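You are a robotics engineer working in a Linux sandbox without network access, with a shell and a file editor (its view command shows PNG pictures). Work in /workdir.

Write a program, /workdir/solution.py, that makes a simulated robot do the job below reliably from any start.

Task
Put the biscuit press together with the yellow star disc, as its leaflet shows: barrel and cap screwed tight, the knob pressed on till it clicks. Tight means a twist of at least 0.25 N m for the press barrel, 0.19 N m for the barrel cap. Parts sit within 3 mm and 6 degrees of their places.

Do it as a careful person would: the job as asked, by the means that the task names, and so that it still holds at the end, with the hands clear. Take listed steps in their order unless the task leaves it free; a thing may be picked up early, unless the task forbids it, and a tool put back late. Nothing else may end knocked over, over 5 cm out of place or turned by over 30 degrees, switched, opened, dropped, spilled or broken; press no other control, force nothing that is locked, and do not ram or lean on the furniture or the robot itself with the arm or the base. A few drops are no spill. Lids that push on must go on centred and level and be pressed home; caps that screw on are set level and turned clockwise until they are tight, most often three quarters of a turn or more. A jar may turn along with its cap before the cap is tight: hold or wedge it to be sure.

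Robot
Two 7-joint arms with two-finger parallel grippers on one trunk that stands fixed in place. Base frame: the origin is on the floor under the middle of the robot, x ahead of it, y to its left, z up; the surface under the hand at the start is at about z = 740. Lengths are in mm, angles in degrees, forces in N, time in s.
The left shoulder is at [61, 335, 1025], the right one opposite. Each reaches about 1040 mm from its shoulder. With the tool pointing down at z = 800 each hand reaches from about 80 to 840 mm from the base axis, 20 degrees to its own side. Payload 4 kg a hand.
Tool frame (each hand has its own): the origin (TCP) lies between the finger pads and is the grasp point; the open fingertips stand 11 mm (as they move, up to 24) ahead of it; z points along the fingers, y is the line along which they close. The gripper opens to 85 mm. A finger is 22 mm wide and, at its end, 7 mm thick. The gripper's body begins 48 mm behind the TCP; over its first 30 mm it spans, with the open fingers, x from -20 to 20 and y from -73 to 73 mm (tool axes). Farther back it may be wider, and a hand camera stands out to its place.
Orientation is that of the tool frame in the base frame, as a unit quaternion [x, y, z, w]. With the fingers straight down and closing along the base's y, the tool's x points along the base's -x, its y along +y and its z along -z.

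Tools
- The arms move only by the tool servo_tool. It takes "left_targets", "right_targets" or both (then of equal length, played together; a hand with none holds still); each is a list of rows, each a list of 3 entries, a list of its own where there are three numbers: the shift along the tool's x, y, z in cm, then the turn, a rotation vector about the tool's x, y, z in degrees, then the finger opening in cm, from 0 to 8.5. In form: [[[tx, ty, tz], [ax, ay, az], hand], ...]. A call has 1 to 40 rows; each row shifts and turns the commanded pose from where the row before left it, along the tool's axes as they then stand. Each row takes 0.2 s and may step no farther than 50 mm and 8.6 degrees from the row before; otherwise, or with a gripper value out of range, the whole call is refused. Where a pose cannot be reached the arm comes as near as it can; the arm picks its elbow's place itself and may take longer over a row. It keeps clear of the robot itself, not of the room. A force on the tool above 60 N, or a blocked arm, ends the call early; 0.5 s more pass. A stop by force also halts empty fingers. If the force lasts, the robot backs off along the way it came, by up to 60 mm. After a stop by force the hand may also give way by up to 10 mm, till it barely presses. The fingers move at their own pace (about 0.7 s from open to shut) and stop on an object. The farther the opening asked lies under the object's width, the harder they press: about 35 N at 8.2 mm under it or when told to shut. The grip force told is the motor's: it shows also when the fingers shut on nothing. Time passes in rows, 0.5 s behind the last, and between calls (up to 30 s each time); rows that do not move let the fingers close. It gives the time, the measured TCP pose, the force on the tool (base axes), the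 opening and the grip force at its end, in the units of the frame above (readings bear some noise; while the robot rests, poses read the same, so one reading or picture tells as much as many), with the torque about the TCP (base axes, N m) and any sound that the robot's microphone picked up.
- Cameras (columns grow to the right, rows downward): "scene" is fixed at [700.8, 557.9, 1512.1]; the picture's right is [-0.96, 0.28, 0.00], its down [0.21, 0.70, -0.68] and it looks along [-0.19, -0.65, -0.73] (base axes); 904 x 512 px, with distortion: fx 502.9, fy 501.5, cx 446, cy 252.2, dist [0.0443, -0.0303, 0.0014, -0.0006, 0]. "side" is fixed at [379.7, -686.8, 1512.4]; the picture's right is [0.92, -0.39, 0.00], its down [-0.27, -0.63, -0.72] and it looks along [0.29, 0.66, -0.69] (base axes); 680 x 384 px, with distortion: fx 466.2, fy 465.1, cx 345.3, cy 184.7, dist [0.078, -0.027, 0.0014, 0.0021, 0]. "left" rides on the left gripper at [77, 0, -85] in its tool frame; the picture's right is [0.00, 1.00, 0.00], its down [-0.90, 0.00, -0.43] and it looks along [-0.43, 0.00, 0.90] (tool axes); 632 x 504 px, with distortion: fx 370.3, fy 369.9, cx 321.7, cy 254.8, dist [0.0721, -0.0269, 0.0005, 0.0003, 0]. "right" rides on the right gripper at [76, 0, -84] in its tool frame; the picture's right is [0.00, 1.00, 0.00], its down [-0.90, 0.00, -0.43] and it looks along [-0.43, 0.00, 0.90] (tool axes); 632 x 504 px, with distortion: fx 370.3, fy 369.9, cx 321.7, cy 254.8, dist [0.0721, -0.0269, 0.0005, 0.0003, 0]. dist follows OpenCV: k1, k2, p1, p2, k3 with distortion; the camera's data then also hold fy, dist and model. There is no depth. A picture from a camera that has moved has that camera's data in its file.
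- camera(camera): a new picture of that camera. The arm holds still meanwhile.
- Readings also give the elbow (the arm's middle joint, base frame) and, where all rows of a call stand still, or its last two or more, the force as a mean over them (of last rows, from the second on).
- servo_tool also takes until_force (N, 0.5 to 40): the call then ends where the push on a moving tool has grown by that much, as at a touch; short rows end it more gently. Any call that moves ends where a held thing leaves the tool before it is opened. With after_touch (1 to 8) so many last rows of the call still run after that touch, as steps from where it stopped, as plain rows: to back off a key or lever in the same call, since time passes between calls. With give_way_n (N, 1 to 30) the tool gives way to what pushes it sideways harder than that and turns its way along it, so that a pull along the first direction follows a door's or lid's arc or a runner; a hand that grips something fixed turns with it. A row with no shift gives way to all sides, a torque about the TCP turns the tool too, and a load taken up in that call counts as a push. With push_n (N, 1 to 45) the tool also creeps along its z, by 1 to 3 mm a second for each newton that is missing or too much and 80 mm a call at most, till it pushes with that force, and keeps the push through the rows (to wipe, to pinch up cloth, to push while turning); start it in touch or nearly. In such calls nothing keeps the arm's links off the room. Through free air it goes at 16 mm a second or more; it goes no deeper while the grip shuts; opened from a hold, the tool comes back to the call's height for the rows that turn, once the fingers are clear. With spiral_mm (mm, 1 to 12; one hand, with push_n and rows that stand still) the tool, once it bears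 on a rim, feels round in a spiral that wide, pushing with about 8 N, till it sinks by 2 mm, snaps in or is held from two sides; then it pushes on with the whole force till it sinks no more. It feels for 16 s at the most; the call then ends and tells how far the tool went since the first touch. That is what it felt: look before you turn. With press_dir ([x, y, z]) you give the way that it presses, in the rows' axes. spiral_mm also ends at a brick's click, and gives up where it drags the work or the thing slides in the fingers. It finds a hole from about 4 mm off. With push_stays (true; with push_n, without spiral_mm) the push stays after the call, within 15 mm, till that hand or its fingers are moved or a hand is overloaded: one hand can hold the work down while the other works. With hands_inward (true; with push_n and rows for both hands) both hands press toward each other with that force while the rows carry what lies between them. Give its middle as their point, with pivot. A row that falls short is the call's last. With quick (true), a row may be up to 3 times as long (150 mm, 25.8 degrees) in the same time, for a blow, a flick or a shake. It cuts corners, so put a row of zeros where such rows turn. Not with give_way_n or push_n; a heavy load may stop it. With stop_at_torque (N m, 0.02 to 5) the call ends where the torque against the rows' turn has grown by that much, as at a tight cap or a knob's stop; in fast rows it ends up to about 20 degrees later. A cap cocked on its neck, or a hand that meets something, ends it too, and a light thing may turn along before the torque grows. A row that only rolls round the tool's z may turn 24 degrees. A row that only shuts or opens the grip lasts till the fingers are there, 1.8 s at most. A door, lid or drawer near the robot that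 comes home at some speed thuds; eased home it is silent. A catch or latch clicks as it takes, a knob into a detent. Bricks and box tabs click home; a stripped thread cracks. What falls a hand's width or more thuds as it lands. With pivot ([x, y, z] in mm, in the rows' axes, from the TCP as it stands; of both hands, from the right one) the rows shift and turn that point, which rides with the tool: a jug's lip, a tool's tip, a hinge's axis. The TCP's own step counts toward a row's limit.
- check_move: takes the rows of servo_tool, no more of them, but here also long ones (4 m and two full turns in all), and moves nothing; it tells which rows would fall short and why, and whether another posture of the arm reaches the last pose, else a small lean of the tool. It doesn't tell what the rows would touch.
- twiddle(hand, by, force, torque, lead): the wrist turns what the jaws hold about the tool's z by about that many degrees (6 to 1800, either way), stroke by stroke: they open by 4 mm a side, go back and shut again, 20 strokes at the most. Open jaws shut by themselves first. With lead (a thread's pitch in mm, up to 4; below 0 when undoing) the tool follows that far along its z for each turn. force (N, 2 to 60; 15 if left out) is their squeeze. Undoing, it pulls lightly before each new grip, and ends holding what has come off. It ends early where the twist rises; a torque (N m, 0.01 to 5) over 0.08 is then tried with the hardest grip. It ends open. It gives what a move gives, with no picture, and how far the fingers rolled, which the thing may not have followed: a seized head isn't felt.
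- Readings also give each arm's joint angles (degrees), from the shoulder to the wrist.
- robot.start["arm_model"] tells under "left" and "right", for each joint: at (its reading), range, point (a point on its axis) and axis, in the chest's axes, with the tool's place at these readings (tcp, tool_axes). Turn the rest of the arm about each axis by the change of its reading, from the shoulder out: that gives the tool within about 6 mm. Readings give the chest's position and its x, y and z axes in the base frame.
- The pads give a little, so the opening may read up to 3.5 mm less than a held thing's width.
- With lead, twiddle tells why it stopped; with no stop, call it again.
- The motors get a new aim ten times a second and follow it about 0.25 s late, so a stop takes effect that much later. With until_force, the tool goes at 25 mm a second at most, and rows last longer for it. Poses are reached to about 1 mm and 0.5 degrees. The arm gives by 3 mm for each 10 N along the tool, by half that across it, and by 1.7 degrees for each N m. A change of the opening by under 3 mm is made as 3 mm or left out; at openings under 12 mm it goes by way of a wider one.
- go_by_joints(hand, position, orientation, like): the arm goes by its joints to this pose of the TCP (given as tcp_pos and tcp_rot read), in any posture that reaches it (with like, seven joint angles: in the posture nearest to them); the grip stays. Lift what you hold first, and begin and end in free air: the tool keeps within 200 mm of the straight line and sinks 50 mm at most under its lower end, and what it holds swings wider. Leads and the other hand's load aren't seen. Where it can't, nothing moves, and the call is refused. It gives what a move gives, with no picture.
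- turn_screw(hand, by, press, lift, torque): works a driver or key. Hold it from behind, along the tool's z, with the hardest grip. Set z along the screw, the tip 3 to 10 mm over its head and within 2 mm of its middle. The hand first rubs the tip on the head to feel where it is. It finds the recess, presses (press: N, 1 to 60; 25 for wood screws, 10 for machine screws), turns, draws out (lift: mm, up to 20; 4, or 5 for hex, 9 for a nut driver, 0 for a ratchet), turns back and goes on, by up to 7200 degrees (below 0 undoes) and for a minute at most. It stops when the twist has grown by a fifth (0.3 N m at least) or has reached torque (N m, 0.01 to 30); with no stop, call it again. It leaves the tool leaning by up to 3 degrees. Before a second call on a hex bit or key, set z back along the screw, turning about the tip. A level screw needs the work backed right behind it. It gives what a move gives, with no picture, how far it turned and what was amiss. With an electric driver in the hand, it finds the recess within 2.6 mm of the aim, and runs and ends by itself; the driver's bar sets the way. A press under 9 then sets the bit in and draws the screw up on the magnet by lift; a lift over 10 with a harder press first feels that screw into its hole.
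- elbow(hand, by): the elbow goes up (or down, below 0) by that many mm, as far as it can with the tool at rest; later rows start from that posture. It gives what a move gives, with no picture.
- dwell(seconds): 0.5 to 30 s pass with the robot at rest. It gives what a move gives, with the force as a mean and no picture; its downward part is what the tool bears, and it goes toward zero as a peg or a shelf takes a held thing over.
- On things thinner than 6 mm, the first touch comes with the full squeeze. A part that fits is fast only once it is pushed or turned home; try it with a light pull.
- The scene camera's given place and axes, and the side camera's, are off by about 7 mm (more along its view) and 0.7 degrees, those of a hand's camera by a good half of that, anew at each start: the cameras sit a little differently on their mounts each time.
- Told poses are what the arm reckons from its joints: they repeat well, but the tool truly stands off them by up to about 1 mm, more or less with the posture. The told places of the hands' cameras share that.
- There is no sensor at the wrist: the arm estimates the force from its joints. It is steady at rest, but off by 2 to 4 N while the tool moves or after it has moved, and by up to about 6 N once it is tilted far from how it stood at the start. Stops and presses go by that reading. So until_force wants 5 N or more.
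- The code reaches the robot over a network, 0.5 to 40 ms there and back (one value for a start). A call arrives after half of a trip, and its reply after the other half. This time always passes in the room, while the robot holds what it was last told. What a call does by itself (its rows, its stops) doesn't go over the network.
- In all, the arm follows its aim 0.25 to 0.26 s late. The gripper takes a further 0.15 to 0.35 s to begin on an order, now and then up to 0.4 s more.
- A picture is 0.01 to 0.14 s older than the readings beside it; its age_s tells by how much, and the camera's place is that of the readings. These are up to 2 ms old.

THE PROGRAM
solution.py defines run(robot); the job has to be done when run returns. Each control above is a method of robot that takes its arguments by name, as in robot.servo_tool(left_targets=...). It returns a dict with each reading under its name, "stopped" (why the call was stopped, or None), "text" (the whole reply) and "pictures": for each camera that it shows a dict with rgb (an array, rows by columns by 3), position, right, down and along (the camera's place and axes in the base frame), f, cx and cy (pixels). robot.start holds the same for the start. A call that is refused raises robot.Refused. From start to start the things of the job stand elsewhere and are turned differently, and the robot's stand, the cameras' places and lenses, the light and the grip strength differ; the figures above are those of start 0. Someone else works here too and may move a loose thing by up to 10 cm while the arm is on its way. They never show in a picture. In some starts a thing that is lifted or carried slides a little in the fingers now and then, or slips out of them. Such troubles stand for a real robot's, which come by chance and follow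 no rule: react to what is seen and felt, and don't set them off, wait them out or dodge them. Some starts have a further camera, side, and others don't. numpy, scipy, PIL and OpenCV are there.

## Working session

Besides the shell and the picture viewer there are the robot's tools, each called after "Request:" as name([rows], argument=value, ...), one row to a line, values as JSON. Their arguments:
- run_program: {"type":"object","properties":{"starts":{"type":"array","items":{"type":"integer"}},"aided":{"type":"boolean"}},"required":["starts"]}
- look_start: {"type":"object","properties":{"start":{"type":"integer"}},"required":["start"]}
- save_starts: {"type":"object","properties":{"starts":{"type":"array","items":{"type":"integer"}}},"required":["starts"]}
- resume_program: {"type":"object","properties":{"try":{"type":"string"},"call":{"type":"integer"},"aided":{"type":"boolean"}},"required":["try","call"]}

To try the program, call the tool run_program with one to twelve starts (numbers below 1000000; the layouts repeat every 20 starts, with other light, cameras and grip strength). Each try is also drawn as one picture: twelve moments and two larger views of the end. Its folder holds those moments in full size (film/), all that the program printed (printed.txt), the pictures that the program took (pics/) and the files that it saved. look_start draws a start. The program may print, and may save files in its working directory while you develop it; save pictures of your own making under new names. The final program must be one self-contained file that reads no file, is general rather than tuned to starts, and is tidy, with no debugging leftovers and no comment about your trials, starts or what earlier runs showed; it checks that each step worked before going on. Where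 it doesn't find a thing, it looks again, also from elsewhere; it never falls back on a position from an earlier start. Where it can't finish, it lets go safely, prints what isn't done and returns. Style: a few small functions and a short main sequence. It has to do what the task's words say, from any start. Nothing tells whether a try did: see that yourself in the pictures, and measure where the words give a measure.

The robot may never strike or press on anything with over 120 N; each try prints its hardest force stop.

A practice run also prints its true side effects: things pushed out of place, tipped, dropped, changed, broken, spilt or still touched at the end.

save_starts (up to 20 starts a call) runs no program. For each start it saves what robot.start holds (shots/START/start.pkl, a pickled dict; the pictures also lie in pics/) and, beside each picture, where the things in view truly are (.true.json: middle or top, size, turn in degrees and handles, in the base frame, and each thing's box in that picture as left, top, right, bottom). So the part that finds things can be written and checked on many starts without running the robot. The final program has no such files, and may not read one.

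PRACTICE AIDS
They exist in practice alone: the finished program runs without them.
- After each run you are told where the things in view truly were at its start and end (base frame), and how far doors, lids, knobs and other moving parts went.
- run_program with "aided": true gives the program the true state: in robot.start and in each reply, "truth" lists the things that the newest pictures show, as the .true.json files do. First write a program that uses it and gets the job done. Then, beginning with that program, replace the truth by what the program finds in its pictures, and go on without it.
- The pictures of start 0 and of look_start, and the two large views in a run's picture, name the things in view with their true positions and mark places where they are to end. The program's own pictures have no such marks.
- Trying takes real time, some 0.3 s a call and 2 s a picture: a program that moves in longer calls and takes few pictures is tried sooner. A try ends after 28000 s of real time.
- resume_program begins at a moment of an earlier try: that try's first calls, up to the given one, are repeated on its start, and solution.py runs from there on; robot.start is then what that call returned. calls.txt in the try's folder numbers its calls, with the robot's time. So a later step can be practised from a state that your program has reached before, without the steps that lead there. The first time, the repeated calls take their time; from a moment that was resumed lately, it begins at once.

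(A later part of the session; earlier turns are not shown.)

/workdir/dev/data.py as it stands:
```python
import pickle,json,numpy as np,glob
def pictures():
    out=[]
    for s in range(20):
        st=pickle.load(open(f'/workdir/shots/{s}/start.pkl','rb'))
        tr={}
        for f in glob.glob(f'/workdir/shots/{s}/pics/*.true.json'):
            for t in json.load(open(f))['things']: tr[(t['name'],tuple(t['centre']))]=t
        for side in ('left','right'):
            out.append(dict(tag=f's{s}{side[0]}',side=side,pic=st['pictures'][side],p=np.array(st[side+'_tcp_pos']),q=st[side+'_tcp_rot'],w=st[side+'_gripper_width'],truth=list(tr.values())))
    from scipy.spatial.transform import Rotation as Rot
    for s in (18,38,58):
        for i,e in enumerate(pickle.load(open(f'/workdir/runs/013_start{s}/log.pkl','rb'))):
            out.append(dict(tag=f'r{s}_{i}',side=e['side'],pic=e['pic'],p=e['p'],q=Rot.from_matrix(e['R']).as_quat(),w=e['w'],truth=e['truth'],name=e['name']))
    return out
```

```bash
cd /workdir && cat solution.py; cat dev/t3.py; cat dev/layouts.py; cat dev/mont.py; ls runs/012_start5 runs/012_start5/*; cat runs/012_start5/printed.txt | head -50
```

```text
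import numpy as np, cv2, pickle
from scipy.spatial.transform import Rotation as Rot
np.set_printoptions(precision=2,suppress=True,linewidth=200)
DOWN=np.diag([-1.,1,-1])
def rz(a): return Rot.from_euler('z',a,degrees=True).as_matrix()
def ry(a): return Rot.from_euler('y',a,degrees=True).as_matrix()
def rx(a): return Rot.from_euler('x',a,degrees=True).as_matrix()
STD=('time','left_','right_','chest',"right joints","left joints")
def extra(r): return ' | '.join(l for l in r['text'].split('\n') if not l.startswith(STD))
class Arm:
    def __init__(s,robot,side):
        s.robot,s.side=robot,side; s.last=robot.start; s.grip=min(85,s.last[side+'_gripper_width']); s.sync()
    def sync(s): s.cp,s.cR=s.p,s.R
    def get(s,k): return np.array(s.last[s.side+'_'+k])
    @property
    def p(s): return s.get('tcp_pos')
    @property
    def R(s): return Rot.from_quat(s.get('tcp_rot')).as_matrix()
    def rows(s,p,R,mm=40,deg=8):
        p0,R0=s.cp,s.cR
        p=np.array(p,float)
        rv=Rot.from_matrix(R0.T@R).as_rotvec()
        n=int(max(1,np.ceil(np.linalg.norm(p-p0)/mm),np.ceil(np.degrees(np.linalg.norm(rv))/deg)))
        out=[]
        for i in range(n):
            Ri=R0@Rot.from_rotvec(rv*i/n).as_matrix()
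            out.append([list(Ri.T@(p-p0)/n/10),list(np.degrees(rv/n)),s.grip/10])
        return out
    def show(s,tag):
        r=s.last
        print(s.side[0].upper(),tag,s.p,'yaw %.1f'%np.degrees(np.arctan2(-s.R[1,0],-s.R[0,0])),'F',s.get('wrist_force'),'T',s.get('ft_torque'),'w',s.get('gripper_width'),s.get('gripper_force'),'t',r['time'],'J',s.get('joint angles').round().astype(int),extra(r)[:330])
    def run(s,rows,**kw):
        for i in range(0,len(rows),40):
            s.last=s.robot.servo_tool(**{s.side+'_targets':rows[i:i+40]},**kw)
            if s.last['stopped']: break
        return s.last
    def move(s,p,R=None,mm=40,deg=8,grip=None,**kw):
        if grip is not None: s.grip=grip
        R=s.cR if R is None else R
        p=np.array(p,float)
        r=s.run(s.rows(p,R,mm,deg),**kw)
        if r['stopped']:
            d=p-s.cp; d/=np.linalg.norm(d)+1e-9
            s.cp=s.cp+d*((s.p-s.cp)@d)
        else: s.cp,s.cR=p,R
        s.show('move %s'%p)
        return r
    def still(s,n=1,grip=None,**kw):
        if grip is not None: s.grip=grip
        r=s.run([[[0,0,0],[0,0,0],s.grip/10]]*n,**kw)
        if kw: s.sync()
        s.show('still')
        return r
    def roll(s,deg,step=12,dz=0,**kw):
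        n=int(np.ceil(abs(deg)/step))
        r=s.run([[[0,0,dz/n/10],[0,0,deg/n],s.grip/10]]*n,**kw)
        if r['stopped'] or 'push_n' in kw: s.sync()
        else: s.cR=s.cR@rz(deg); s.cp=s.cp+s.cR[:,2]*dz
        s.show('roll %s'%deg); return r
    def twiddle(s,**kw):
        s.last=s.robot.twiddle(hand=s.side,**kw); s.sync(); s.grip=float(s.get('gripper_width')); s.show('twiddle'); return s.last
    def look(s):
        r=s.robot.camera(camera=s.side); return r
def T(r,name):
    for t in r['truth'] if isinstance(r['truth'],list) else r['truth']['things']:
        if name in t['name']: return t
def tr(robot,*names,cam='scene'):
    r=robot.camera(camera=cam)
    for n in names:
        t=T(r,n); print('    TRUTH',n,t and {k:v for k,v in t.items() if k not in ('name','size','box')})
    return r
def joints(A,p,R,like=None):
    kw={} if like is None else dict(like=list(map(float,like)))
    A.last=A.robot.go_by_joints(hand=A.side,position=list(map(float,p)),orientation=list(Rot.from_matrix(R).as_quat()),**kw)
    A.cp,A.cR=np.array(p,float),R; A.show('joints')
def run(robot):
    R=Arm(robot,'right'); L=Arm(robot,'left')
    log=[]
    def shot(A,name):
        r=A.look(); log.append(dict(name=name,side=A.side,pic=r['pictures'][A.side],p=A.p,R=A.R,w=float(A.get('gripper_width')),J=A.get('joint angles'),truth=r['truth']))
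    def yawto(A,p,y0,y1):
        for y in np.linspace(y0,y1,int(abs(y1-y0)//100)+2)[1:]: A.move(p,rz(y)@DOWN)
    things={n:np.array(T(robot.start,n)['centre'][:2]+[740.]) for n in ('foot','barrel cap','knob','press barrel','plunger')}
    things['plunger']=np.array(T(robot.start,'press plunger')['centre'][:2]+[740.])
    L.move([350,380,1050],DOWN); R.move([350,-380,1050],DOWN)
    for A,s in ((R,-1),(L,1)):
        f=things['foot']
        A.move(f+[0,0,250],rz(s*30)@DOWN); y0=30
        for y,h,dx,dy in ((30,200,0,0),(120,200,-50,60),(210,200,0,0),(210,120,40,-40),(210,50,0,0),(120,50,0,0),(30,50,0,0),(30,120,0,0),(30,200,60,-80)):
            yawto(A,f+[dx,dy,h],s*y0,s*y); y0=y; shot(A,'foot')
        A.move(f+[0,0,220]); 
        for w in (85,58,46,10,0):
            A.move([380,s*200,900],grip=w); A.still(2); shot(A,'fingers')
        A.move([380,s*200,980],grip=85)
        if s==1:
            for n in ('barrel cap','knob','press barrel','plunger'):
                p=things[n]; h={'press barrel':85,'plunger':190}.get(n,55)
                A.move(p+[0,0,220],rz(s*20)@DOWN); A.move(p+[0,0,h]); shot(A,n)
                A.move(p+[0,0,h+10],rz(s*20)@ry(-35)@DOWN); shot(A,n)
                A.move(p+[0,0,h+30],rz(s*110)@DOWN); shot(A,n)
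                A.move(p+[0,0,h],rz(s*200)@DOWN); shot(A,n)
                A.move(p+[0,0,220],rz(s*110)@DOWN); A.move(p+[0,0,220],rz(s*20)@DOWN)
        A.move([350,s*380,1050],rz(s*20)@DOWN)
    pickle.dump(log,open('log.pkl','wb'))
from load import *
from data import pictures
import time,pickle,mont
P=pictures()[:40]
rows=[]; bad=[]
t0=time.time()
for e in P:
    v=view_of(e)
    for part in PARTS:
        t=truth_of(e['truth'],part)
        c=np.array(t['centre'])-UP*740
        R=spin(UP*t['yaw'])@spin(Y*t['tilt']); tp=Pose(c-R[:,2]*height_of(part)/2,R)
        vis=v.shows(v.project(tp@outline(v,part,tp)[0])).mean() if len(outline(v,part,tp)[0]) else 0
        ss=search(v,part)
        hit=[s for s in ss if np.linalg.norm((middle_of(part,s.pose)-c)[:2])<15]; miss=[s for s in ss if s not in hit]
        hs=max([s.score for s in hit],default=0); ms=max([s.score for s in miss],default=0)
        rows.append((e['tag'],part.name,vis,hs,ms))
        if vis>0.7 and hs<0.6: bad.append((f"{e['tag']} {part.name} low {hs:.2f}",overlay(v,[(part,hit[0].pose if hit else tp)],25,3)))
        if ms>0.55: bad.append((f"{e['tag']} {part.name} FALSE {ms:.2f}",overlay(v,[(part,miss[0].pose)],25,3)))
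print(time.time()-t0)
for part in PARTS:
    r=[x for x in rows if x[1]==part.name]
    print(part.name,'true',np.sort([x[3] for x in r if x[2]>0.7]),'\n   false',np.sort([x[4] for x in r])[-8:])
if bad: mont.mont([b[1] for b in bad[:48]],'/workdir/dev/m1.png',8,240,240,[b[0] for b in bad])
import json,pickle,numpy as np,cv2
for s in range(20):
    st=pickle.load(open(f'shots/{s}/start.pkl','rb'))
    T=json.load(open(f'shots/{s}/pics/000_scene.true.json'))['things']
    print('START',s,st['left_tcp_pos'],st['right_tcp_pos'],st['chest position'],list(st['pictures']),[p['rgb'].shape[:2] for p in st['pictures'].values()],[p['f'] for p in st['pictures'].values()])
    for t in T: print('   ',t['name'],t['centre'],t['size'],t['yaw'],t['tilt'],t['foot_top_z'], {k:v for k,v in t.items() if k not in('name','centre','size','yaw','tilt','foot_top_z','box')} or '')
import sys,cv2,numpy as np
def mont(files,out,cols,w,h=None,labels=None):
    ims=[]
    for i,f in enumerate(files):
        im=cv2.imread(f) if isinstance(f,str) else f
        if im is None: im=np.zeros((100,100,3),np.uint8)
        hh=h or int(w*0.75)
        s=min(w/im.shape[1],hh/im.shape[0])
        im=cv2.resize(im,None,fx=s,fy=s,interpolation=cv2.INTER_AREA if s<1 else cv2.INTER_CUBIC)
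        c=np.zeros((hh,w,3),np.uint8); c[:min(hh,im.shape[0]),:min(w,im.shape[1])]=im[:hh,:w]
        if labels: cv2.putText(c,str(labels[i]),(4,16),0,0.55,(0,0,255),2)
        ims.append(c)
    while len(ims)%cols: ims.append(np.zeros_like(ims[0]))
    cv2.imwrite(out,np.vstack([np.hstack(ims[i:i+cols]) for i in range(0,len(ims),cols)]))
if __name__=='__main__':
    import os
    mont(sys.argv[4:],sys.argv[1],int(sys.argv[2]),int(sys.argv[3]),labels=[os.path.basename(f) for f in sys.argv[4:]])
runs/012_start5/calls.txt
runs/012_start5/film.png
runs/012_start5/printed.txt
runs/012_start5/solution.py

runs/012_start5:
calls.txt
film
film.png
pics
printed.txt
solution.py

runs/012_start5/film:
00_383s.png
01_383s.png
02_412s.png
03_412s.png
04_412s.png
05_426s.png
06_426s.png
07_429s.png
08_429s.png
09_429s.png
10_429s.png
11_429s.png

runs/012_start5/pics:
295_scene.json
295_scene.png
298_right.json
298_right.png
299_scene.json
299_scene.png
R still [640.1 -73.9 948.2] yaw -14.3 F [-0.7  1.  12.3] T [-0.16 -0.01  0.1 ] w 0.0 15.5 t 415.6 J [ 41  55  52  49 140 -89 -19] 
R still [640.  -73.9 948.2] yaw -14.3 F [-0.1  0.1 14.4] T [-0.04  0.04  0.11] w 0.0 15.0 t 417.1 J [ 41  55  52  49 140 -89 -19] 
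R still [640.2 -73.8 948.1] yaw -14.3 F [-0.8  0.4 15.2] T [-0.13 -0.05  0.11] w 0.0 14.7 t 418.6 J [ 41  55  52  50 140 -89 -19] 
R still [640.1 -73.6 947. ] yaw -14.3 F [ 0.2  1.6 17.6] T [-0.22  0.2   0.15] w 0.0 14.9 t 420.1 J [ 41  55  51  50 140 -89 -19] heard: snap
R still [640.2 -73.6 947. ] yaw -14.3 F [ 0.1  1.3 20. ] T [-0.18  0.21  0.15] w 0.0 15.3 t 421.6 J [ 41  55  51  50 140 -89 -19] 
R still [640.4 -73.4 946.9] yaw -14.3 F [-0.2  1.5 22.7] T [-0.23  0.23  0.15] w 0.0 15.4 t 423.1 J [ 41  55  51  50 140 -89 -19] 
R still [640.5 -73.4 946.9] yaw -14.3 F [-1.3  1.1 26.9] T [-0.25  0.29  0.16] w 0.0 15.6 t 424.6 J [ 41  55  51  50 140 -88 -19] 
R still [640.6 -73.2 946.9] yaw -14.3 F [-2.   0.4 30.7] T [-0.21  0.33  0.14] w 0.0 15.2 t 426.1 J [ 42  54  51  50 140 -88 -19] 
    TRUTH knob {'centre': [640.0, -74.0, 909.0], 'yaw': -54.0, 'tilt': 0, 'foot_top_z': [894.0, 923.0]}
    TRUTH press plunger {'centre': [640.0, -74.0, 830.0], 'yaw': -135.0, 'tilt': 0, 'foot_top_z': [757.0, 904.0]}
R move [ 640.6  -73.2 1026.9] [ 640.   -73.4 1006. ] yaw -14.4 F [-0.5 -0.3  0.8] T [ 0.07 -0.24 -0.08] w 0.0 18.7 t 427.3 J [ 38  53  52  39 140 -98 -23] 
R still [ 640.   -73.4 1005.8] yaw -14.4 F [-0.2 -0.5  1.8] T [ 0.09 -0.17 -0.06] w 84.8 0.1 t 429.0 J [ 38  53  52  39 140 -98 -23] 
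    TRUTH knob {'centre': [640.0, -74.0, 909.0], 'yaw': -54.0, 'tilt': 0, 'foot_top_z': [894.0, 923.0]}
    TRUTH press plunger {'centre': [640.0, -74.0, 830.0], 'yaw': -135.0, 'tilt': 0, 'foot_top_z': [757.0, 904.0]}
```

View /workdir/start0/pics/000_scene.png

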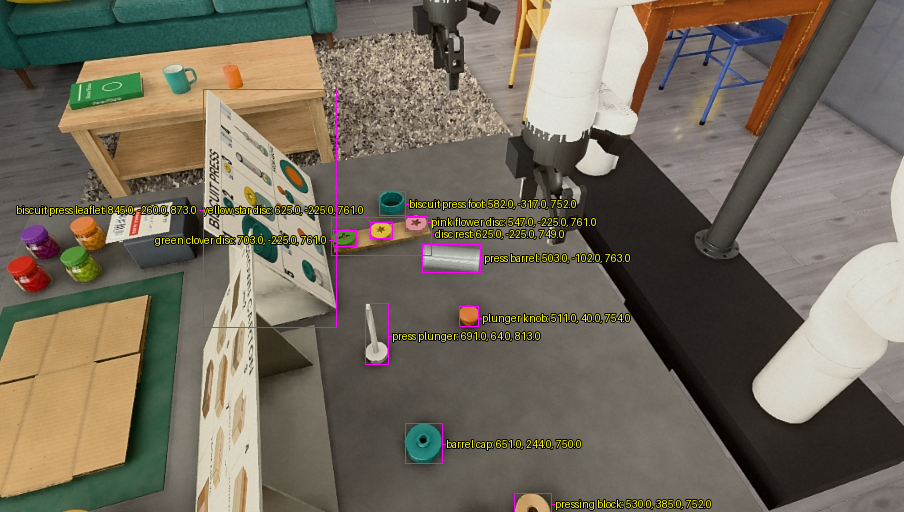

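```bash
cd /workdir && python3 - <<'E'
import json,pickle,numpy as np
for s in range(20):
    T=json.load(open(f'shots/{s}/pics/000_scene.true.json'))['things']
    st=pickle.load(open(f'shots/{s}/start.pkl','rb'))
    short={'biscuit press foot':'F','yellow star disc':'D','press barrel':'B','press plunger':'P','barrel cap':'C','plunger knob':'K','disc rest':'R','biscuit press leaflet':'L'}
    o=[]
    for k,v in short.items():
        t=[t for t in T if t['name']==k]
        if t: t=t[0]; o.append(f"{v}{int(t['centre'][0])},{int(t['centre'][1])}"+(f"/{int(t['yaw'])}" if v in 'BRL' else ''))
    oth=[f"{t['name'][:8]}{int(t['centre'][0])},{int(t['centre'][1])},h{int(t['foot_top_z'][1]-740)}" for t in T if t['name'] not in short and 'disc' not in t['name']]
    print(s,' '.join(o),'|',' '.join(oth))
E
```

```text
0 F582,-317 D625,-225 B503,-102/157 P691,64 C651,244 K511,40 R625,-225/-180 L845,-260/-89 | pressing530,385,h24 pressing620,385,h24
1 F612,-165 D681,-310 B437,-1/48 P687,-221 C617,-8 K763,-28 R681,-310/171 L930,-320/-92 | pressing580,335,h24 pressing670,335,h24 thrust c755,335,h9 strainer590,440,h16 pressing710,440,h26
2 F650,178 D588,-277 B630,-71/177 P780,-49 C656,-180 K736,-206 R588,-277/-178 | pressing580,335,h24 pressing670,335,h24 strainer590,440,h16
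3 F668,-209 D599,-376 B637,103/-17 P671,-125 C756,-211 K519,-75 R599,-376/161 | pressing580,285,h24 pressing670,285,h24 thrust c755,285,h9 strainer590,390,h16 pressing710,390,h26
4 F548,57 D724,-247 B794,-111/96 P583,-164 C697,-60 K771,234 R724,-247/179 | pressing580,385,h24
5 F638,-73 D694,-295 B494,-139/-30 P778,93 C479,-22 K733,-197 R694,-295/168 | pressing580,335,h24 pressing670,335,h24
6 F609,11 D620,-213 B746,-57/-68 P497,-16 C523,157 K630,-62 R620,-213/-148 | pressing530,335,h24 pressing620,335,h24 strainer540,440,h16 thrust c705,335,h9 pressing660,440,h26 carton l886,130,h265
7 F646,32 D575,-251 B529,-51/-63 P736,-235 C667,-97 K748,10 R575,-251/145 | pressing580,335,h24
8 F583,69 D715,-208 B734,23/-91 P645,-14 C512,-65 K723,-79 R715,-208/-163 | pressing580,435,h24 pressing670,435,h24
9 F739,147 D596,-280 B679,-17/60 P772,-140 C539,118 K531,32 R596,-280/167 | pressing580,335,h24 pressing670,335,h24 strainer590,440,h16 thrust c755,335,h9 pressing710,440,h26
10 F622,-110 D657,-386 B583,-243/-18 P754,-38 C611,68 K699,-167 R657,-386/-169 L912,-446/-89 | pressing580,235,h24 strainer590,340,h16 pressing670,235,h24 pressing710,340,h26 thrust c755,235,h9
11 F642,-32 D522,-308 B440,-138/-31 P723,11 C644,69 K700,-238 R522,-308/156 | pressing530,285,h24 pressing620,285,h24 strainer540,390,h16 thrust c705,285,h9 pressing660,390,h26
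12 F506,-210 D625,-125 B700,246/168 P579,195 C702,72 K558,94 R625,-125/-180 L873,-193/-86 | pressing530,485,h24 carton l886,280,h265 pressing620,485,h24
13 F547,-154 D531,-261 B625,218/-23 P628,115 C377,-114 K692,-45 R531,-261/-168 L874,-263/-91 | pressing530,385,h24 pressing620,385,h24 thrust c705,385,h9 strainer540,490,h16 carton l886,180,h265
14 F672,91 D620,-234 B353,21/-169 P572,49 C686,-122 K468,126 R620,-234/-174 | pressing530,385,h24 pressing620,385,h24 thrust c705,385,h9 strainer540,490,h16 pressing660,490,h26 carton l886,180,h265
15 F635,23 D614,-368 B620,-151/-37 P764,-122 C507,-159 K523,51 R614,-368/156 | pressing580,285,h24 pressing670,285,h24 strainer590,390,h16 thrust c755,285,h9 pressing710,390,h26
16 F736,152 D619,-260 B741,-82/-8 P629,-71 C612,106 K814,-162 R619,-260/177 | pressing630,385,h24 strainer640,490,h16 pressing720,385,h24 pressing760,490,h26 thrust c805,385,h9
17 F715,-80 D551,-277 B496,-96/-19 P620,-69 C544,38 K542,117 R551,-277/149 | pressing530,385,h24 pressing620,385,h24
18 F638,-70 D589,-243 B525,-57/-86 P460,161 C711,222 K514,66 R589,-243/173 L892,-260/-90 | pressing530,385,h24 pressing620,385,h24 thrust c705,385,h9 strainer540,490,h16 pressing660,490,h26
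19 F582,-16 D581,-219 B638,259/161 P552,-100 C434,-52 K589,84 R581,-219/-148 L869,-229/-92 | pressing530,435,h24 pressing620,435,h24 carton l886,230,h265 thrust c705,435,h9
```

```bash
cd /workdir && for r in 003 004 005 006 008 009 010 011; do echo "== $r"; sed -n '/^def run/,$p' runs/${r}_start5/solution.py | head -40; done
```

```text
== 003
def run(robot):
    R=Arm(robot,'right'); L=Arm(robot,'left')
    L.move([400,300,1000],DOWN)
    R.move([400,-280,800],DOWN)
    R.still(1);R.still(3);R.still(3)
    for d in ([0.05,0,0],[0.05,0,0],[0.05,0,0],[-0.05,0,0],[-0.05,0,0],[-0.05,0,0],[0,0.1,0],[0,0.1,0],[0,-0.1,0],[0,-0.1,0],[0,0,0.1],[0,0,0.1],[0,0,-0.1],[0,0,-0.1]):
        R.run([[d,[0,0,0],8.5]]); print(d,R.p)
    for g in (85,58,47,36,10,0):
        R.move([400,-280,770],DOWN,grip=g); R.still(3); R.look()
        r=R.move([400,-280,740],DOWN,mm=1.5,until_force=6); print(r['text'].split('\n')[0])
        R.still(2)
    R.move([400,-280,850],DOWN,grip=85)
    robot.camera(camera='scene');robot.camera(camera='side')
    d=T(robot.start,'yellow')['centre']; f=T(robot.start,'foot')['centre']
    R.move([d[0],d[1],850],DOWN,grip=60)
    R.move([d[0],d[1],781],DOWN,grip=60)
    R.move([d[0],d[1],781],DOWN,grip=60)
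    R.look()
    R.still(1,grip=40);R.still(2)
    R.look()
    R.move([d[0],d[1],830],DOWN)
    R.move([f[0],f[1],830],DOWN)
    R.look()
    R.move([f[0],f[1],795],DOWN)
    R.move([f[0],f[1],795],DOWN)
    R.look()
    R.move([f[0],f[1],775],DOWN,mm=1,until_force=6)
    r=R.look(); print(T(r,'yellow'),T(r,'foot'))
    R.move(R.p+[0,0,1],DOWN)
    r=R.still(3,grip=56);print(r['text'])
    R.move([f[0],f[1],830],DOWN)
    r=R.look(); print(T(r,'yellow'),T(r,'foot'))
== 004
def run(robot):
    R=Arm(robot,'right'); L=Arm(robot,'left')
    f=np.array([638,-73,740.]); b=np.array([494,-139,763.5]); yaw=-30
    ax=rz(yaw)@[1,0,0]; a=30
    Rp=rz(yaw)@ry(a)@DOWN
    g=b+ax*30-Rp[:,2]*2
    R.move(g+[0,0,90],Rp,grip=70); R.move(g,Rp); R.still(1,grip=0); R.look()
    R.move(g+[0,0,170])
    Rq=rz(30)@ry(a-90)@DOWN
    off=Rq@Rp.T@(g-(b-ax*57.5))
    R.move(f+[-60,-40,60]+off,Rq); R.move(f+[0,0,35]+off,Rq); tr(robot,'press barrel'); R.look()
    R.move(f+[0,0,10]+off,Rq,mm=1.5,until_force=6); tr(robot,'press barrel','foot'); R.look()
    R.still(1,grip=75); R.move(R.cp-Rq[:,2]*70); tr(robot,'press barrel','foot')
    R.move(f+[-40,-20,220],rz(30)@DOWN); R.move(f+[0,0,200],rz(20)@DOWN); R.look()
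    R.move(f+[0,0,132]); R.still(1,grip=0); tr(robot,'press barrel','foot')
    R.still(3,push_n=10)
    for i in range(6):
        R.roll(50,push_n=10,stop_at_torque=0.35); tr(robot,'press barrel','foot')
== 005
def run(robot):
    R=Arm(robot,'right'); L=Arm(robot,'left')
    R.grip=0
    f=np.array([640,-74,740.])
    for k in range(3):
        R.still(1,grip=70); R.sync()
        R.move(f+[0,0,130],rz(-170)@DOWN)
        R.move(f+[0,0,130],rz(-80)@DOWN,deg=8)
        R.move(f+[0,0,130],rz(20)@DOWN,deg=8)
        R.still(1,grip=0)
        R.still(3,push_n=10)
        for i in range(4):
            R.roll(45,step=6,push_n=10,stop_at_torque=0.35); tr(robot,'press barrel','foot')
== 006
def run(robot):
    R=Arm(robot,'right'); L=Arm(robot,'left')
    R.grip=0
    R.still(2); 
    R.still(1,grip=70); R.sync(); R.still(2)
    R.move(R.cp+[0,0,1]); R.move(R.cp+[0,0,5]); R.sync()
    f=np.array([638,-76,740.])
    R.move(f+[0,0,130],rz(-70)@DOWN)
    R.move(f+[0,0,130],rz(20)@DOWN)
    R.still(1,grip=0)
    R.still(3,push_n=40)
    for i in range(7):
        R.roll(10,step=2,push_n=40); tr(robot,'press barrel','foot')
    for i in range(6):
        R.roll(-10,step=2,push_n=45); tr(robot,'press barrel','foot')
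== 008
def run(robot):
    R=Arm(robot,'right'); L=Arm(robot,'left')
    R.grip=0
    R.still(1,grip=70); R.sync()
    R.move(R.cp+[0,0,30]); R.sync()
    f=np.array([640,-74,740.])
    R.move(f+[0,0,132],rz(-100)@DOWN)
    R.move(f+[0,0,132],rz(-15)@DOWN)
    az=-60
    H=rz(az+180)@ry(65)@DOWN
    g=f+[0,0,18]-H[:,2]*11
    joints(L,g-H[:,2]*100+[0,0,120],H,like=[30,40,0,110,0,-30,-90])
    L.move(g-H[:,2]*70,H,grip=80); L.look()
    print(robot.check_move(left_targets=L.rows(g,H))['text'])
    L.move(g,H,mm=10); L.look()
    L.still(1,grip=0); tr(robot,'press barrel','foot'); robot.camera(camera='side')
    for a in (30,60,90,120,150): print(a,robot.check_move(right_targets=R.rows(R.cp,R.cR@rz(a)))['text'])
    for k in range(2):
        R.twiddle(by=720,force=20,torque=0.4,lead=2.5); tr(robot,'press barrel','foot'); L.still(2)
== 009
def run(robot):
    R=Arm(robot,'right'); L=Arm(robot,'left')
    f=np.array([640,-74,740.])
    R.move(R.cp+[0,0,100]); R.sync()
    R.move([500,-300,1000],rz(-20)@DOWN)
    L.still(1,grip=80); L.move(L.cp-L.cR[:,2]*70); L.move(L.cp+[0,0,150])
    joints(L,[550,100,1000],DOWN,like=[10,40,-20,80,10,60,140])
    p=np.array([778,93,740.])
    Rp=rz(-10)@ry(-15)@DOWN
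    L.move(p+[0,0,230],Rp,grip=40); L.look()
    L.move(p+[0,0,144]-Rp[:,2]*4,Rp); L.look(); L.still(1,grip=0); L.look()
    L.move(L.cp+[0,0,30]); L.look(); tr(robot,'plunger')
    off=L.cp-(p+[0,0,30])
    L.move(p+off+[-100,-50,160]); L.move(f+off+[0,0,150]); L.look()
    L.move(f+off+[0,0,120],mm=2,until_force=6); L.look()
    L.move(f+off+[0,0,10],mm=5,until_force=6); L.look(); tr(robot,'press plunger','press barrel')
    L.still(1,grip=30); L.move(L.cp+[0,0,60]); L.look(); tr(robot,'press plunger','press barrel')
    L.move([500,200,1000],DOWN)
    c=np.array([479,-22,740.]); Rc=rz(-15)@DOWN
    R.move(c+[0,0,230],Rc,grip=75); R.move(c+[0,0,60]); R.look(); R.move(c+[0,0,22]); R.still(1,grip=0); R.look()
    R.move(c+[0,0,220]); R.move(f+[0,0,200]); R.look()
    R.move(f+[0,0,130],mm=2,until_force=6); R.look(); tr(robot,'barrel cap','press plunger')
    R.still(1,grip=70); tr(robot,'barrel cap','press plunger')
== 010
def run(robot):
    R=Arm(robot,'right'); L=Arm(robot,'left')
    f=np.array([639.5,-74,740.])
    R.move(R.cp+[0,0,30]); R.sync(); R.look()
    az=-60
    H=rz(az+180)@ry(65)@DOWN
    g=f+[0,0,18]-H[:,2]*11
    joints(L,g-H[:,2]*100+[0,0,120],H,like=[30,40,0,110,0,-30,-90])
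    L.move(g-H[:,2]*70,H,grip=80); L.look()
    L.move(g,H,mm=10)
    L.still(1,grip=0)
    R.move(f+[0,0,143],rz(-15)@DOWN); R.look()
    R.twiddle(by=1080,force=20,torque=0.3,lead=2.5); tr(robot,'barrel cap','press barrel','foot'); L.still(2)
    R.move(R.cp+[0,0,1]); R.sync()
    R.still(3,grip=0); L.still(2)
    for i in range(8):
        R.roll(2,step=0.5); L.still(2);  tr(robot,'barrel cap','press barrel','foot')
    R.still(2,grip=70); L.still(2)
    R.move(R.cp+[0,0,100]); R.sync(); R.look()
    L.still(1,grip=80); L.move(L.cp-L.cR[:,2]*70); L.move(L.cp+[0,0,150]-[0,-100,0])
    k=np.array([733,-197,740.]); Rk=rz(-15)@DOWN
    R.move(k+[0,0,220],Rk,grip=55); R.move(k+[0,0,60]); R.look(); R.move(k+[0,0,32]); R.still(1,grip=0); R.look()
    R.move(k+[0,0,220]); R.move(f+[0,0,215]); R.look()
    R.move(f+[0,0,170],mm=1.5,until_force=6); R.look(); tr(robot,'knob','press plunger')
    R.still(3,push_n=20,spiral_mm=3); R.look(); tr(robot,'knob','press plunger')
== 011
def run(robot):
    R=Arm(robot,'right'); L=Arm(robot,'left')
    R.grip=0
    for i in range(8):
        R.move(R.cp+[0,0,-1.5],mm=0.5)
        print(R.last['text'].count('click'))
    tr(robot,'knob','press plunger'); R.look()
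    R.move(R.cp+[0,0,10],mm=1); R.sync()
    R.move(R.cp+[0,0,8],mm=1); tr(robot,'knob','press plunger')
    R.still(1,grip=55); tr(robot,'knob','press plunger')
    R.move(R.cp+[0,0,50]); R.look(); R.still(1,grip=0)
    R.move(R.cp+[0,0,-50],mm=1,until_force=35); tr(robot,'knob','press plunger')
    R.move(R.cp+[0,0,80],grip=85); tr(robot,'knob','press plunger')
```

```bash
cd /workdir && cut -c1-260 runs/008_start5/printed.txt; echo; cut -c1-260 runs/010_start5/printed.txt; echo; cut -c1-230 runs/004_start5/printed.txt | head -30
```

```text
R still [639.9 -73.6 870.5] yaw -179.8 F [0.2 0.6 1. ] T [-0.16 -0.08  0.06] w 70.4 0.0 t 101.9 J [  49   67   75   58  117  -90 -174] 
R move [639.9 -73.6 900.5] [638.6 -74.  893.1] yaw -179.9 F [-0.2  0.9  1.2] T [-0.1  -0.16 -0.03] w 70.4 0.0 t 102.6 J [  48   66   76   55  118  -93 -175] 
R move [640. -74. 872.] [639.5 -73.9 872.4] yaw -100.0 F [-1.  -0.5  1.3] T [-0.01 -0.14  0.07] w 70.4 0.0 t 105.1 J [ 46  63  65  57 126 -86 -97] 
R move [640. -74. 872.] [639.7 -73.1 873.1] yaw -15.1 F [0.  0.6 2.3] T [-0.19 -0.11  0.06] w 70.4 0.0 t 107.8 J [ 43  59  51  57 137 -80 -17] 
L joints [589.8  13.1 925.2] yaw 119.4 F [-1.8  0.4 -0.5] T [-0.16 -0.12  0.05] w 85.2 0.0 t 118.6 J [ 31  43  29 117  61 -68 -33] 
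L move [603.29 -10.42 792.23] [603.1 -10.1 791.6] yaw 119.6 F [-0.4  3.   0.1] T [-0.06 -0.07 -0.26] w 80.4 0.0 t 119.9 J [ 30  63  24 111  48 -74 -22] 
every row is in reach
L move [635.02 -65.37 762.65] [634.9 -65.8 762. ] yaw 119.5 F [-0.8  3.3 -1.4] T [-0.57 -0.19 -0.15] w 80.4 0.0 t 122.0 J [ 34  68  22 101  43 -67 -26] 
L still [635.  -65.4 762.3] yaw 119.9 F [-0.3  4.  -1.5] T [-0.61 -0.22 -0.39] w 57.6 24.6 t 124.0 J [ 34  68  22 101  43 -67 -26] 
    TRUTH press barrel {'centre': [640.0, -74.0, 818.0], 'yaw': 10.0, 'tilt': 0, 'foot_top_z': [761.0, 876.0]}
    TRUTH foot {'centre': [640.0, -74.0, 753.0], 'yaw': -87.0, 'tilt': 0, 'foot_top_z': [740.0, 765.0]}
30 every row is in reach
60 every row is in reach
90 every row is in reach
120 every row is in reach
150 every row is in reach
R twiddle [640.1 -73.7 870.2] yaw -18.2 F [0.1 0.1 1.6] T [-0.06 -0.13  0.09] w 69.6 0.1 t 180.0 J [ 44  59  51  58 138 -79 -20] fingers rolled: 513.0 | strokes: 6 | stopped: the twist at the wrist rose to the torque asked for
    TRUTH press barrel {'centre': [640.0, -74.0, 815.0], 'yaw': -165.0, 'tilt': 0, 'foot_top_z': [757.0, 872.0]}
    TRUTH foot {'centre': [640.0, -74.0, 753.0], 'yaw': -87.0, 'tilt': 0, 'foot_top_z': [740.0, 765.0]}
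L still [635.1 -65.8 762.3] yaw 120.1 F [-0.9  1.4  0.1] T [-0.07 -0.03 -0.09] w 57.6 24.3 t 180.9 J [ 34  68  22 101  43 -67 -26] 
R twiddle [639.9 -74.1 870.6] yaw -23.4 F [-0.7  0.8  0.8] T [-0.16 -0.19  0.12] w 68.4 0.0 t 193.9 J [ 44  59  52  57 137 -80 -25] fingers rolled: 1.0 | strokes: 2 | stopped: the twist at the wrist rose to the torque asked for
    TRUTH press barrel {'centre': [640.0, -74.0, 815.0], 'yaw': -169.0, 'tilt': 0, 'foot_top_z': [757.0, 872.0]}
    TRUTH foot {'centre': [640.0, -74.0, 753.0], 'yaw': -88.0, 'tilt': 0, 'foot_top_z': [740.0, 765.0]}
L still [635.1 -65.8 762.3] yaw 120.1 F [-0.1  2.7  0.9] T [-0.12  0.03 -0.16] w 57.6 24.4 t 194.8 J [ 34  68  22 101  43 -67 -26] 

R move [640.5 -74.7 920.6] [640.5 -75.3 920.8] yaw -14.9 F [-0.7  0.   0.4] T [-0.03 -0.16 -0.04] w 70.0 0.0 t 254.9 J [ 42  56  50  52 141 -86 -20] 
L joints [589.   13.3 924.5] yaw 120.3 F [-0.2  2.4 -1.3] T [-0.24  0.02  0.02] w 30.0 0.1 t 264.8 J [ 24  41  19 117  61 -62 -29] 
L move [602.79 -10.42 792.23] [602.3 -10.4 791.3] yaw 120.1 F [-1.3  1.9  0.1] T [-0.17 -0.01  0.08] w 80.8 0.0 t 266.3 J [ 24  61  16 111  49 -69 -17] 
L move [634.52 -65.37 762.65] [634.5 -65.8 762.2] yaw 120.0 F [-0.7  2.6 -0.4] T [-0.28  0.14 -0.02] w 80.8 0.1 t 268.6 J [ 28  66  14 100  45 -63 -21] 
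L still [634.4 -65.8 762.6] yaw 120.1 F [-0.3  2.1 -0.1] T [-0.2   0.11 -0.04] w 57.6 24.8 t 270.4 J [ 28  66  14 100  45 -63 -21] 
R move [639.5 -74.  883. ] [639.4 -73.2 882.4] yaw -14.9 F [-0.9  1.1  0. ] T [-0.19 -0.25  0.01] w 70.0 0.1 t 271.2 J [ 42  58  49  55 140 -81 -18] 
R twiddle [639.8 -74.7 878.8] yaw -12.5 F [0.7 1.3 0.2] T [-0.18  0.1   0.01] w 70.8 0.1 t 338.6 J [ 42  58  49  57 139 -80 -15] fingers rolled: 694.0 | strokes: 7 | stopped: the twist at the wrist rose to the torque asked for
    TRUTH barrel cap {'centre': [640.0, -75.0, 872.0], 'yaw': -102.0, 'tilt': 0, 'foot_top_z': [862.0, 882.0]}
    TRUTH press barrel {'centre': [640.0, -75.0, 814.0], 'yaw': -169.0, 'tilt': 0, 'foot_top_z': [757.0, 872.0]}
    TRUTH foot {'centre': [640.0, -75.0, 753.0], 'yaw': -87.0, 'tilt': 0, 'foot_top_z': [740.0, 765.0]}
L still [634.3 -65.8 762.6] yaw 120.1 F [-0.9  2.2  1.2] T [-0.12  0.09 -0.1 ] w 57.6 24.8 t 339.6 J [ 28  66  14 100  45 -63 -21] 
R move [639.8 -74.7 879.8] [639.8 -74.6 879.6] yaw -12.5 F [0.8 1.2 1.4] T [-0.14  0.12 -0.01] w 70.8 0.2 t 340.3 J [ 42  58  49  57 139 -80 -15] 
R still [639.8 -74.8 879.9] yaw -12.5 F [0.9 0.9 1.6] T [-0.1   0.12 -0.01] w 56.8 24.9 t 342.0 J [ 42  58  49  56 139 -80 -15] 
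L still [634.3 -65.9 762.6] yaw 120.1 F [-1.   2.   1.1] T [-0.15  0.07 -0.07] w 57.6 24.6 t 342.9 J [ 28  66  14 100  45 -63 -21] 
R roll 2 [639.6 -74.6 879.9] yaw -13.8 F [-0.6  0.8  1.3] T [-0.14 -0.08  0.32] w 56.8 24.6 t 344.2 J [ 42  58  49  56 139 -80 -16] 
L still [634.2 -65.8 762.6] yaw 119.6 F [-0.5  2.   1.3] T [-0.04  0.1  -0.33] w 57.6 24.4 t 345.1 J [ 28  66  14 100  46 -63 -21] 
    TRUTH barrel cap {'centre': [639.0, -75.0, 872.0], 'yaw': -104.0, 'tilt': 0, 'foot_top_z': [862.0, 882.0]}
    TRUTH press barrel {'centre': [639.0, -75.0, 814.0], 'yaw': -169.0, 'tilt': 0, 'foot_top_z': [757.0, 872.0]}
    TRUTH foot {'centre': [639.0, -75.0, 753.0], 'yaw': -88.0, 'tilt': 0, 'foot_top_z': [740.0, 765.0]}
R roll 2 [639.7 -74.6 879.9] yaw -15.7 F [0.3 0.9 1.9] T [-0.17  0.09  0.32] w 56.8 24.5 t 346.4 J [ 42  58  50  56 139 -80 -18] 
L still [634.2 -65.8 762.6] yaw 119.6 F [-0.7  2.3  1.3] T [-0.15  0.16 -0.37] w 57.6 24.5 t 347.3 J [ 28  66  14 100  46 -63 -21] 
    TRUTH barrel cap {'centre': [639.0, -75.0, 872.0], 'yaw': -106.0, 'tilt': 0, 'foot_top_z': [862.0, 882.0]}
    TRUTH press barrel {'centre': [639.0, -75.0, 814.0], 'yaw': -170.0, 'tilt': 0, 'foot_top_z': [757.0, 872.0]}
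    TRUTH foot {'centre': [639.0, -75.0, 753.0], 'yaw': -88.0, 'tilt': 0, 'foot_top_z': [740.0, 765.0]}
R roll 2 [639.7 -74.6 879.9] yaw -17.5 F [-0.2 -0.9  0.3] T [ 0.12 -0.07  0.58] w 56.8 24.3 t 348.7 J [ 42  58  50  57 139 -80 -20] 
L still [634.1 -65.7 762.6] yaw 119.2 F [-0.2  1.9  1.7] T [-0.07  0.   -0.57] w 57.6 24.4 t 349.6 J [ 28  66  14 100  46 -63 -21] 
    TRUTH barrel cap {'centre': [639.0, -75.0, 872.0], 'yaw': -107.0, 'tilt': 0, 'foot_top_z': [862.0, 882.0]}
    TRUTH press barrel {'centre': [639.0, -75.0, 814.0], 'yaw': -170.0, 'tilt': 0, 'foot_top_z': [757.0, 872.0]}
    TRUTH foot {'centre': [639.0, -75.0, 753.0], 'yaw': -88.0, 'tilt': 0, 'foot_top_z': [740.0, 765.0]}
R roll 2 [640.  -74.7 879.8] yaw -19.6 F [-0.2  0.   1.1] T [-0.05 -0.11  0.51] w 56.8 24.4 t 350.9 J [ 43  58  50  57 138 -80 -22] 
L still [634.1 -65.7 762.7] yaw 119.4 F [-0.8  2.   1.8] T [-0.09  0.02 -0.49] w 57.6 24.4 t 351.8 J [ 28  66  14 100  46 -63 -21] 
    TRUTH barrel cap {'centre': [639.0, -75.0, 872.0], 'yaw': -107.0, 'tilt': 0, 'foot_top_z': [862.0, 882.0]}
    TRUTH press barrel {'centre': [639.0, -75.0, 814.0], 'yaw': -171.0, 'tilt': 0, 'foot_top_z': [757.0, 872.0]}
    TRUTH foot {'centre': [639.0, -75.0, 753.0], 'yaw': -88.0, 'tilt': 0, 'foot_top_z': [740.0, 765.0]}
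R roll 2 [640.  -74.7 879.7] yaw -21.7 F [-1.3 -0.2  2. ] T [-0.05 -0.29  0.47] w 56.8 24.8 t 353.1 J [ 43  58  50  57 138 -81 -24] 
L still [634.1 -65.7 762.7] yaw 119.5 F [-0.9  2.   1.9] T [-0.05  0.07 -0.48] w 57.6 24.7 t 354.1 J [ 28  66  14 100  46 -63 -21] 
    TRUTH barrel cap {'centre': [639.0, -75.0, 872.0], 'yaw': -107.0, 'tilt': 0, 'foot_top_z': [862.0, 882.0]}
    TRUTH press barrel {'centre': [639.0, -75.0, 814.0], 'yaw': -171.0, 'tilt': 0, 'foot_top_z': [757.0, 872.0]}
    TRUTH foot {'centre': [639.0, -75.0, 753.0], 'yaw': -88.0, 'tilt': 0, 'foot_top_z': [740.0, 765.0]}
R roll 2 [640.1 -74.7 879.5] yaw -24.0 F [0.8 0.8 0.9] T [-0.24 -0.01  0.37] w 56.4 23.6 t 355.4 J [ 43  58  51  57 138 -81 -26] 
L still [634.2 -65.7 762.6] yaw 119.6 F [-0.9  1.9  1.8] T [-0.05  0.01 -0.37] w 57.6 24.4 t 356.3 J [ 28  66  14 100  46 -63 -21] 
    TRUTH barrel cap {'centre': [639.0, -75.0, 872.0], 'yaw': -107.0, 'tilt': 0, 'foot_top_z': [862.0, 882.0]}
    TRUTH press barrel {'centre': [639.0, -75.0, 814.0], 'yaw': -171.0, 'tilt': 0, 'foot_top_z': [757.0, 872.0]}
    TRUTH foot {'centre': [639.0, -75.0, 753.0], 'yaw': -88.0, 'tilt': 0, 'foot_top_z': [740.0, 765.0]}
R roll 2 [639.5 -74.9 879.6] yaw -25.9 F [1.1 1.1 0.3] T [-0.15 -0.2   0.23] w 56.4 23.5 t 358.4 J [ 43  58  51  57 137 -80 -27] 
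L still [634.  -65.9 762.7] yaw 119.2 F [-1.5  1.4  1.7] T [ 0.01 -0.08 -0.27] w 57.6 25.0 t 359.3 J [ 28  66  14 100  45 -63 -21] 
    TRUTH barrel cap {'centre': [639.0, -75.0, 872.0], 'yaw': -107.0, 'tilt': 0, 'foot_top_z': [862.0, 882.0]}
    TRUTH press barrel {'centre': [639.0, -75.0, 815.0], 'yaw': -171.0, 'tilt': 0, 'foot_top_z': [757.0, 872.0]}
    TRUTH foot {'centre': [639.0, -75.0, 753.0], 'yaw': -88.0, 'tilt': 0, 'foot_top_z': [740.0, 765.0]}
R roll 2 [639.6 -75.  879.5] yaw -27.5 F [0.1 0.6 0. ] T [-0.16 -0.23  0.37] w 56.0 22.3 t 360.6 J [ 43  58  52  57 137 -81 -29] 
L still [634.  -65.8 762.7] yaw 119.4 F [-1.7  1.4  1.6] T [-0.07  0.03 -0.43] w 57.6 24.4 t 361.5 J [ 28  66  14 100  46 -63 -21] 
    TRUTH barrel cap {'centre': [639.0, -75.0, 872.0], 'yaw': -108.0, 'tilt': 0, 'foot_top_z': [862.0, 882.0]}
    TRUTH press barrel {'centre': [639.0, -75.0, 815.0], 'yaw': -172.0, 'tilt': 0, 'foot_top_z': [757.0, 872.0]}
    TRUTH foot {'centre': [639.0, -75.0, 753.0], 'yaw': -88.0, 'tilt': 0, 'foot_top_z': [740.0, 765.0]}
R still [639.6 -75.  879.5] yaw -28.7 F [-0.4  1.3  0.5] T [-0.23 -0.1   0.03] w 70.4 0.1 t 362.9 J [ 43  58  52  57 137 -81 -30] 
L still [634.6 -65.6 762.6] yaw 120.0 F [0.6 2.7 1.8] T [-0.14 -0.02 -0.05] w 57.6 24.3 t 363.8 J [ 28  66  14 100  45 -63 -21] 
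R move [639.8 -74.6 979.6] [638.9 -75.5 979.8] yaw -28.7 F [-0.9  0.4  0.1] T [ 0.   -0.17  0.  ] w 70.4 0.0 t 364.9 J [ 40  54  53  45 139 -94 -35] 
L still [634.2 -65.8 762.6] yaw 120.2 F [-0.4  2.   1.4] T [-0.21  0.02  0.01] w 80.0 0.1 t 366.2 J [ 28  66  14 100  45 -63 -21] 
L move [602.79 -10.42 792.23] [602.  -11.7 792.1] yaw 120.1 F [-0.4  1.9 -1.5] T [-0.33 -0.22 -0.08] w 80.0 0.2 t 367.1 J [ 24  61  15 111  49 -68 -16] 
L move [602.79  89.58 942.23] [602.3  89.5 942.7] yaw 120.2 F [-0.7  1.7 -2.2] T [-0.27 -0.2  -0.17] w 80.0 0.1 t 368.6 J [ 15  40  22 116  72 -68 -33] 
R move [ 733. -197.  960.] [ 733.7 -195.3  959.5] yaw -14.8 F [-0.1  1.5  0.8] T [-0.12 -0.15  0.11] w 55.2 0.2 t 370.7 J [  16   66   48   14  135 -105  -20] 
R move [ 733. -197.  800.] [ 733.6 -195.9  798.7] yaw -14.8 F [1.  0.4 1.4] T [-0.03  0.02  0.09] w 55.2 0.0 t 372.2 J [ 24  71  49  40 134 -82 -10] 
R move [ 733. -197.  772.] [ 734.6 -196.1  771.6] yaw -14.8 F [-0.9  1.6 -0.2] T [-0.32 -0.16  0.12] w 55.2 0.1 t 373.7 J [ 25  72  49  42 133 -79  -9] 
R still [ 734.6 -196.2  771.6] yaw -14.8 F [-0.8  1.7 -0.3] T [-0.33 -0.15  0.13] w 35.6 24.7 t 374.8 J [ 25  72  49  42 133 -79  -9] 
R move [ 733. -197.  960.] [ 734.6 -195.4  959.3] yaw -14.8 F [-0.5  0.4  0.6] T [-0.05 -0.24  0.09] w 35.6 24.8 t 377.1 J [  16   66   50   14  133 -105  -20] 
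R move [639.5 -74.  955. ] [640.6 -73.  954.3] yaw -14.8 F [-1.3  0.6  0.9] T [-0.04 -0.37  0.1 ] w 35.6 25.4 t 379.2 J [ 41  55  52  47 140 -91 -21] 
R move [639.5 -74.  910. ] [640.9 -73.9 927. ] yaw -14.8 F [-0.2  1.3  2. ] T [-0.18 -0.13  0.06] w 35.6 24.9 t 384.4 J [ 42  56  51  51 140 -87 -19] stopped in row 23 (right hand): the force on the tool changed by as much as was asked; the commanded pose now 
    TRUTH knob {'centre': [640.0, -74.0, 910.0], 'yaw': -58.0, 'tilt': 0, 'foot_top_z': [895.0, 925.0]}
    TRUTH press plunger {'centre': [640.0, -75.0, 830.0], 'yaw': -135.0, 'tilt': 0, 'foot_top_z': [757.0, 904.0]}
R still [642.5 -73.5 926.9] yaw -15.9 F [-1.1  0.7  8.5] T [-0.11  0.07  0.05] w 35.6 25.1 t 401.6 J [ 41  56  52  50 139 -87 -20] the right tool went since the first touch: [1.8, 0.0, 0.0]
    TRUTH knob {'centre': [642.0, -74.0, 910.0], 'yaw': -59.0, 'tilt': 0, 'foot_top_z': [895.0, 924.0]}
    TRUTH press plunger {'centre': [641.0, -74.0, 831.0], 'yaw': -134.0, 'tilt': 1, 'foot_top_z': [757.0, 904.0]}

R move [ 520.85 -154.5   855.23] [ 520.9 -153.9  856.3] yaw -29.7 F [0.3 1.8 1.1] T [-0.29 -0.01  0.1 ] w 70.4 0.1 t 68.7 J [-12  62 -51  67  19  84 119] 
R move [ 520.85 -154.5   765.23] [ 521.1 -154.8  765.7] yaw -29.7 F [-1.5  0.6  2.4] T [-0.24 -0.32  0.06] w 70.4 0.1 t 69.8 J [-11  70 -48  69  23  76 121] 
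R still [ 521.2 -154.9  765.8] yaw -29.9 F [-0.6  0.9  1.6] T [-0.27 -0.13  0.03] w 46.8 24.4 t 71.4 J [-12  70 -48  69  23  76 121] 
R move [ 520.85 -154.5   935.23] [ 521.7 -154.9  935.3] yaw -29.9 F [ 0.3  1.5 -0.6] T [-0.32 -0.05  0.04] w 46.8 24.9 t 72.9 J [-12  58 -54  61  17  94 118] 
R move [ 576.5  -113.87  888.5 ] [ 577.1 -114.   888.5] yaw 29.9 F [ 0.6 -2.6 -0.1] T [0.15 0.11 0.48] w 46.8 25.1 t 77.8 J [ 41  42  34 136  28 -62 153] 
R move [636.5  -73.87 863.5 ] [637.3 -73.2 862.8] yaw 29.6 F [-1.1 -1.1 -0.3] T [-0.05 -0.1   0.26] w 46.8 24.3 t 78.7 J [ 42  48  32 123  25 -54 149] 
    TRUTH press barrel {'centre': [639.0, -72.0, 832.0], 'yaw': -150.0, 'tilt': 0, 'foot_top_z': [774.0, 890.0]}
R move [636.5  -73.87 838.5 ] [636.2 -73.5 850.2] yaw 29.6 F [-0.1 -0.9  0.1] T [0.1  0.03 0.36] w 46.8 24.8 t 81.9 J [ 42  50  32 123  24 -56 149] stopped in row 13 (right hand): the force on the tool changed by as much as was as
    TRUTH press barrel {'centre': [638.0, -72.0, 819.0], 'yaw': -150.0, 'tilt': 0, 'foot_top_z': [762.0, 877.0]}
    TRUTH foot {'centre': [638.0, -72.0, 752.0], 'yaw': -77.0, 'tilt': 0, 'foot_top_z': [740.0, 765.0]}
R still [636.2 -73.5 850.2] yaw 29.6 F [ 0.  -1.  -0.4] T [0.11 0.01 0.37] w 75.6 0.1 t 83.3 J [ 42  50  32 123  24 -56 149] 
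R move [ 584.   -104.18  885.2 ] [ 583.9 -103.8  885.5] yaw 30.1 F [-2.1 -0.7 -0.3] T [ 0.14 -0.16  0.18] w 75.6 0.0 t 84.2 J [ 42  43  34 134  27 -60 152] 
    TRUTH press barrel {'centre': [638.0, -72.0, 819.0], 'yaw': -150.0, 'tilt': 0, 'foot_top_z': [762.0, 877.0]}
    TRUTH foot {'centre': [638.0, -72.0, 752.0], 'yaw': -77.0, 'tilt': 0, 'foot_top_z': [740.0, 765.0]}
R move [598. -93. 960.] [598.7 -93.8 960.7] yaw 30.1 F [-1.7  0.7  1.2] T [-0.12 -0.24  0.08] w 75.6 0.0 t 88.1 J [ 45  47  48  62 147 -84  27] 
R move [638. -73. 940.] [638.4 -73.1 940.3] yaw 20.2 F [-0.3 -0.1  0.3] T [-0.13 -0.14  0.  ] w 75.6 0.0 t 89.0 J [ 41  55  48  49 143 -88  14] 
R move [638. -73. 872.] [638.2 -73.3 872.1] yaw 20.3 F [ 0.1 -0.3  1.9] T [ 0.08 -0.05 -0.01] w 75.6 0.0 t 89.9 J [ 42  58  47  57 141 -79  17] 
R still [637.8 -73.3 871.8] yaw 20.3 F [-0.4 -0.1  1.1] T [ 0.06 -0.12 -0.02] w 46.4 24.2 t 91.7 J [ 42  58  47  57 141 -79  17] 
    TRUTH press barrel {'centre': [638.0, -73.0, 820.0], 'yaw': -150.0, 'tilt': 0, 'foot_top_z': [762.0, 877.0]}
    TRUTH foot {'centre': [638.0, -73.0, 753.0], 'yaw': -77.0, 'tilt': 0, 'foot_top_z': [740.0, 765.0]}
R still [638.2 -73.  871.7] yaw 20.3 F [-3.2 -0.3  9.4] T [-0.06  0.02 -0.06] w 46.4 24.7 t 92.8 J [ 42  58  47  56 141 -80  17] 
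R roll 50 [639.1 -71.9 871.3] yaw -29.9 F [-0.6  2.6  9.3] T [-0.24 -0.15  0.  ] w 46.4 24.4 t 94.6 J [ 45  60  56  57 133 -82 -30] 
    TRUTH press barrel {'centre': [640.0, -72.0, 819.0], 'yaw': 160.0, 'tilt': 0, 'foot_top_z': [762.0, 877.0]}
    TRUTH foot {'centre': [640.0, -72.0, 753.0], 'yaw': -82.0, 'tilt': 0, 'foot_top_z': [740.0, 765.0]}
R roll 50 [639.8 -71.8 871. ] yaw -79.6 F [ 0.5  3.  10.9] T [-0.1  -0.17  0.16] w 46.4 24.3 t 96.5 J [ 46  63  63  56 127 -85 -78] 
    TRUTH press barrel {'centre': [640.0, -73.0, 819.0], 'yaw': 110.0, 'tilt': 0, 'foot_top_z': [761.0, 876.0]}
    TRUTH foot {'centre': [640.0, -72.0, 753.0], 'yaw': -83.0, 'tilt': 0, 'foot_top_z': [740.0, 765.0]}
R roll 50 [640.  -72.8 870.5] yaw -129.9 F [1.2 2.  9.5] T [-0.15 -0.06  0.09] w 46.4 25.3 t 98.3 J [  48   65   70   57  121  -88 -126] 
    TRUTH press barrel {'centre': [640.0, -73.0, 819.0], 'yaw': 59.0, 'tilt': 0, 'foot_top_z': [761.0, 876.0]}
    TRUTH foot {'centre': [640.0, -73.0, 753.0], 'yaw': -85.0, 'tilt': 0, 'foot_top_z': [740.0, 765.0]}
```

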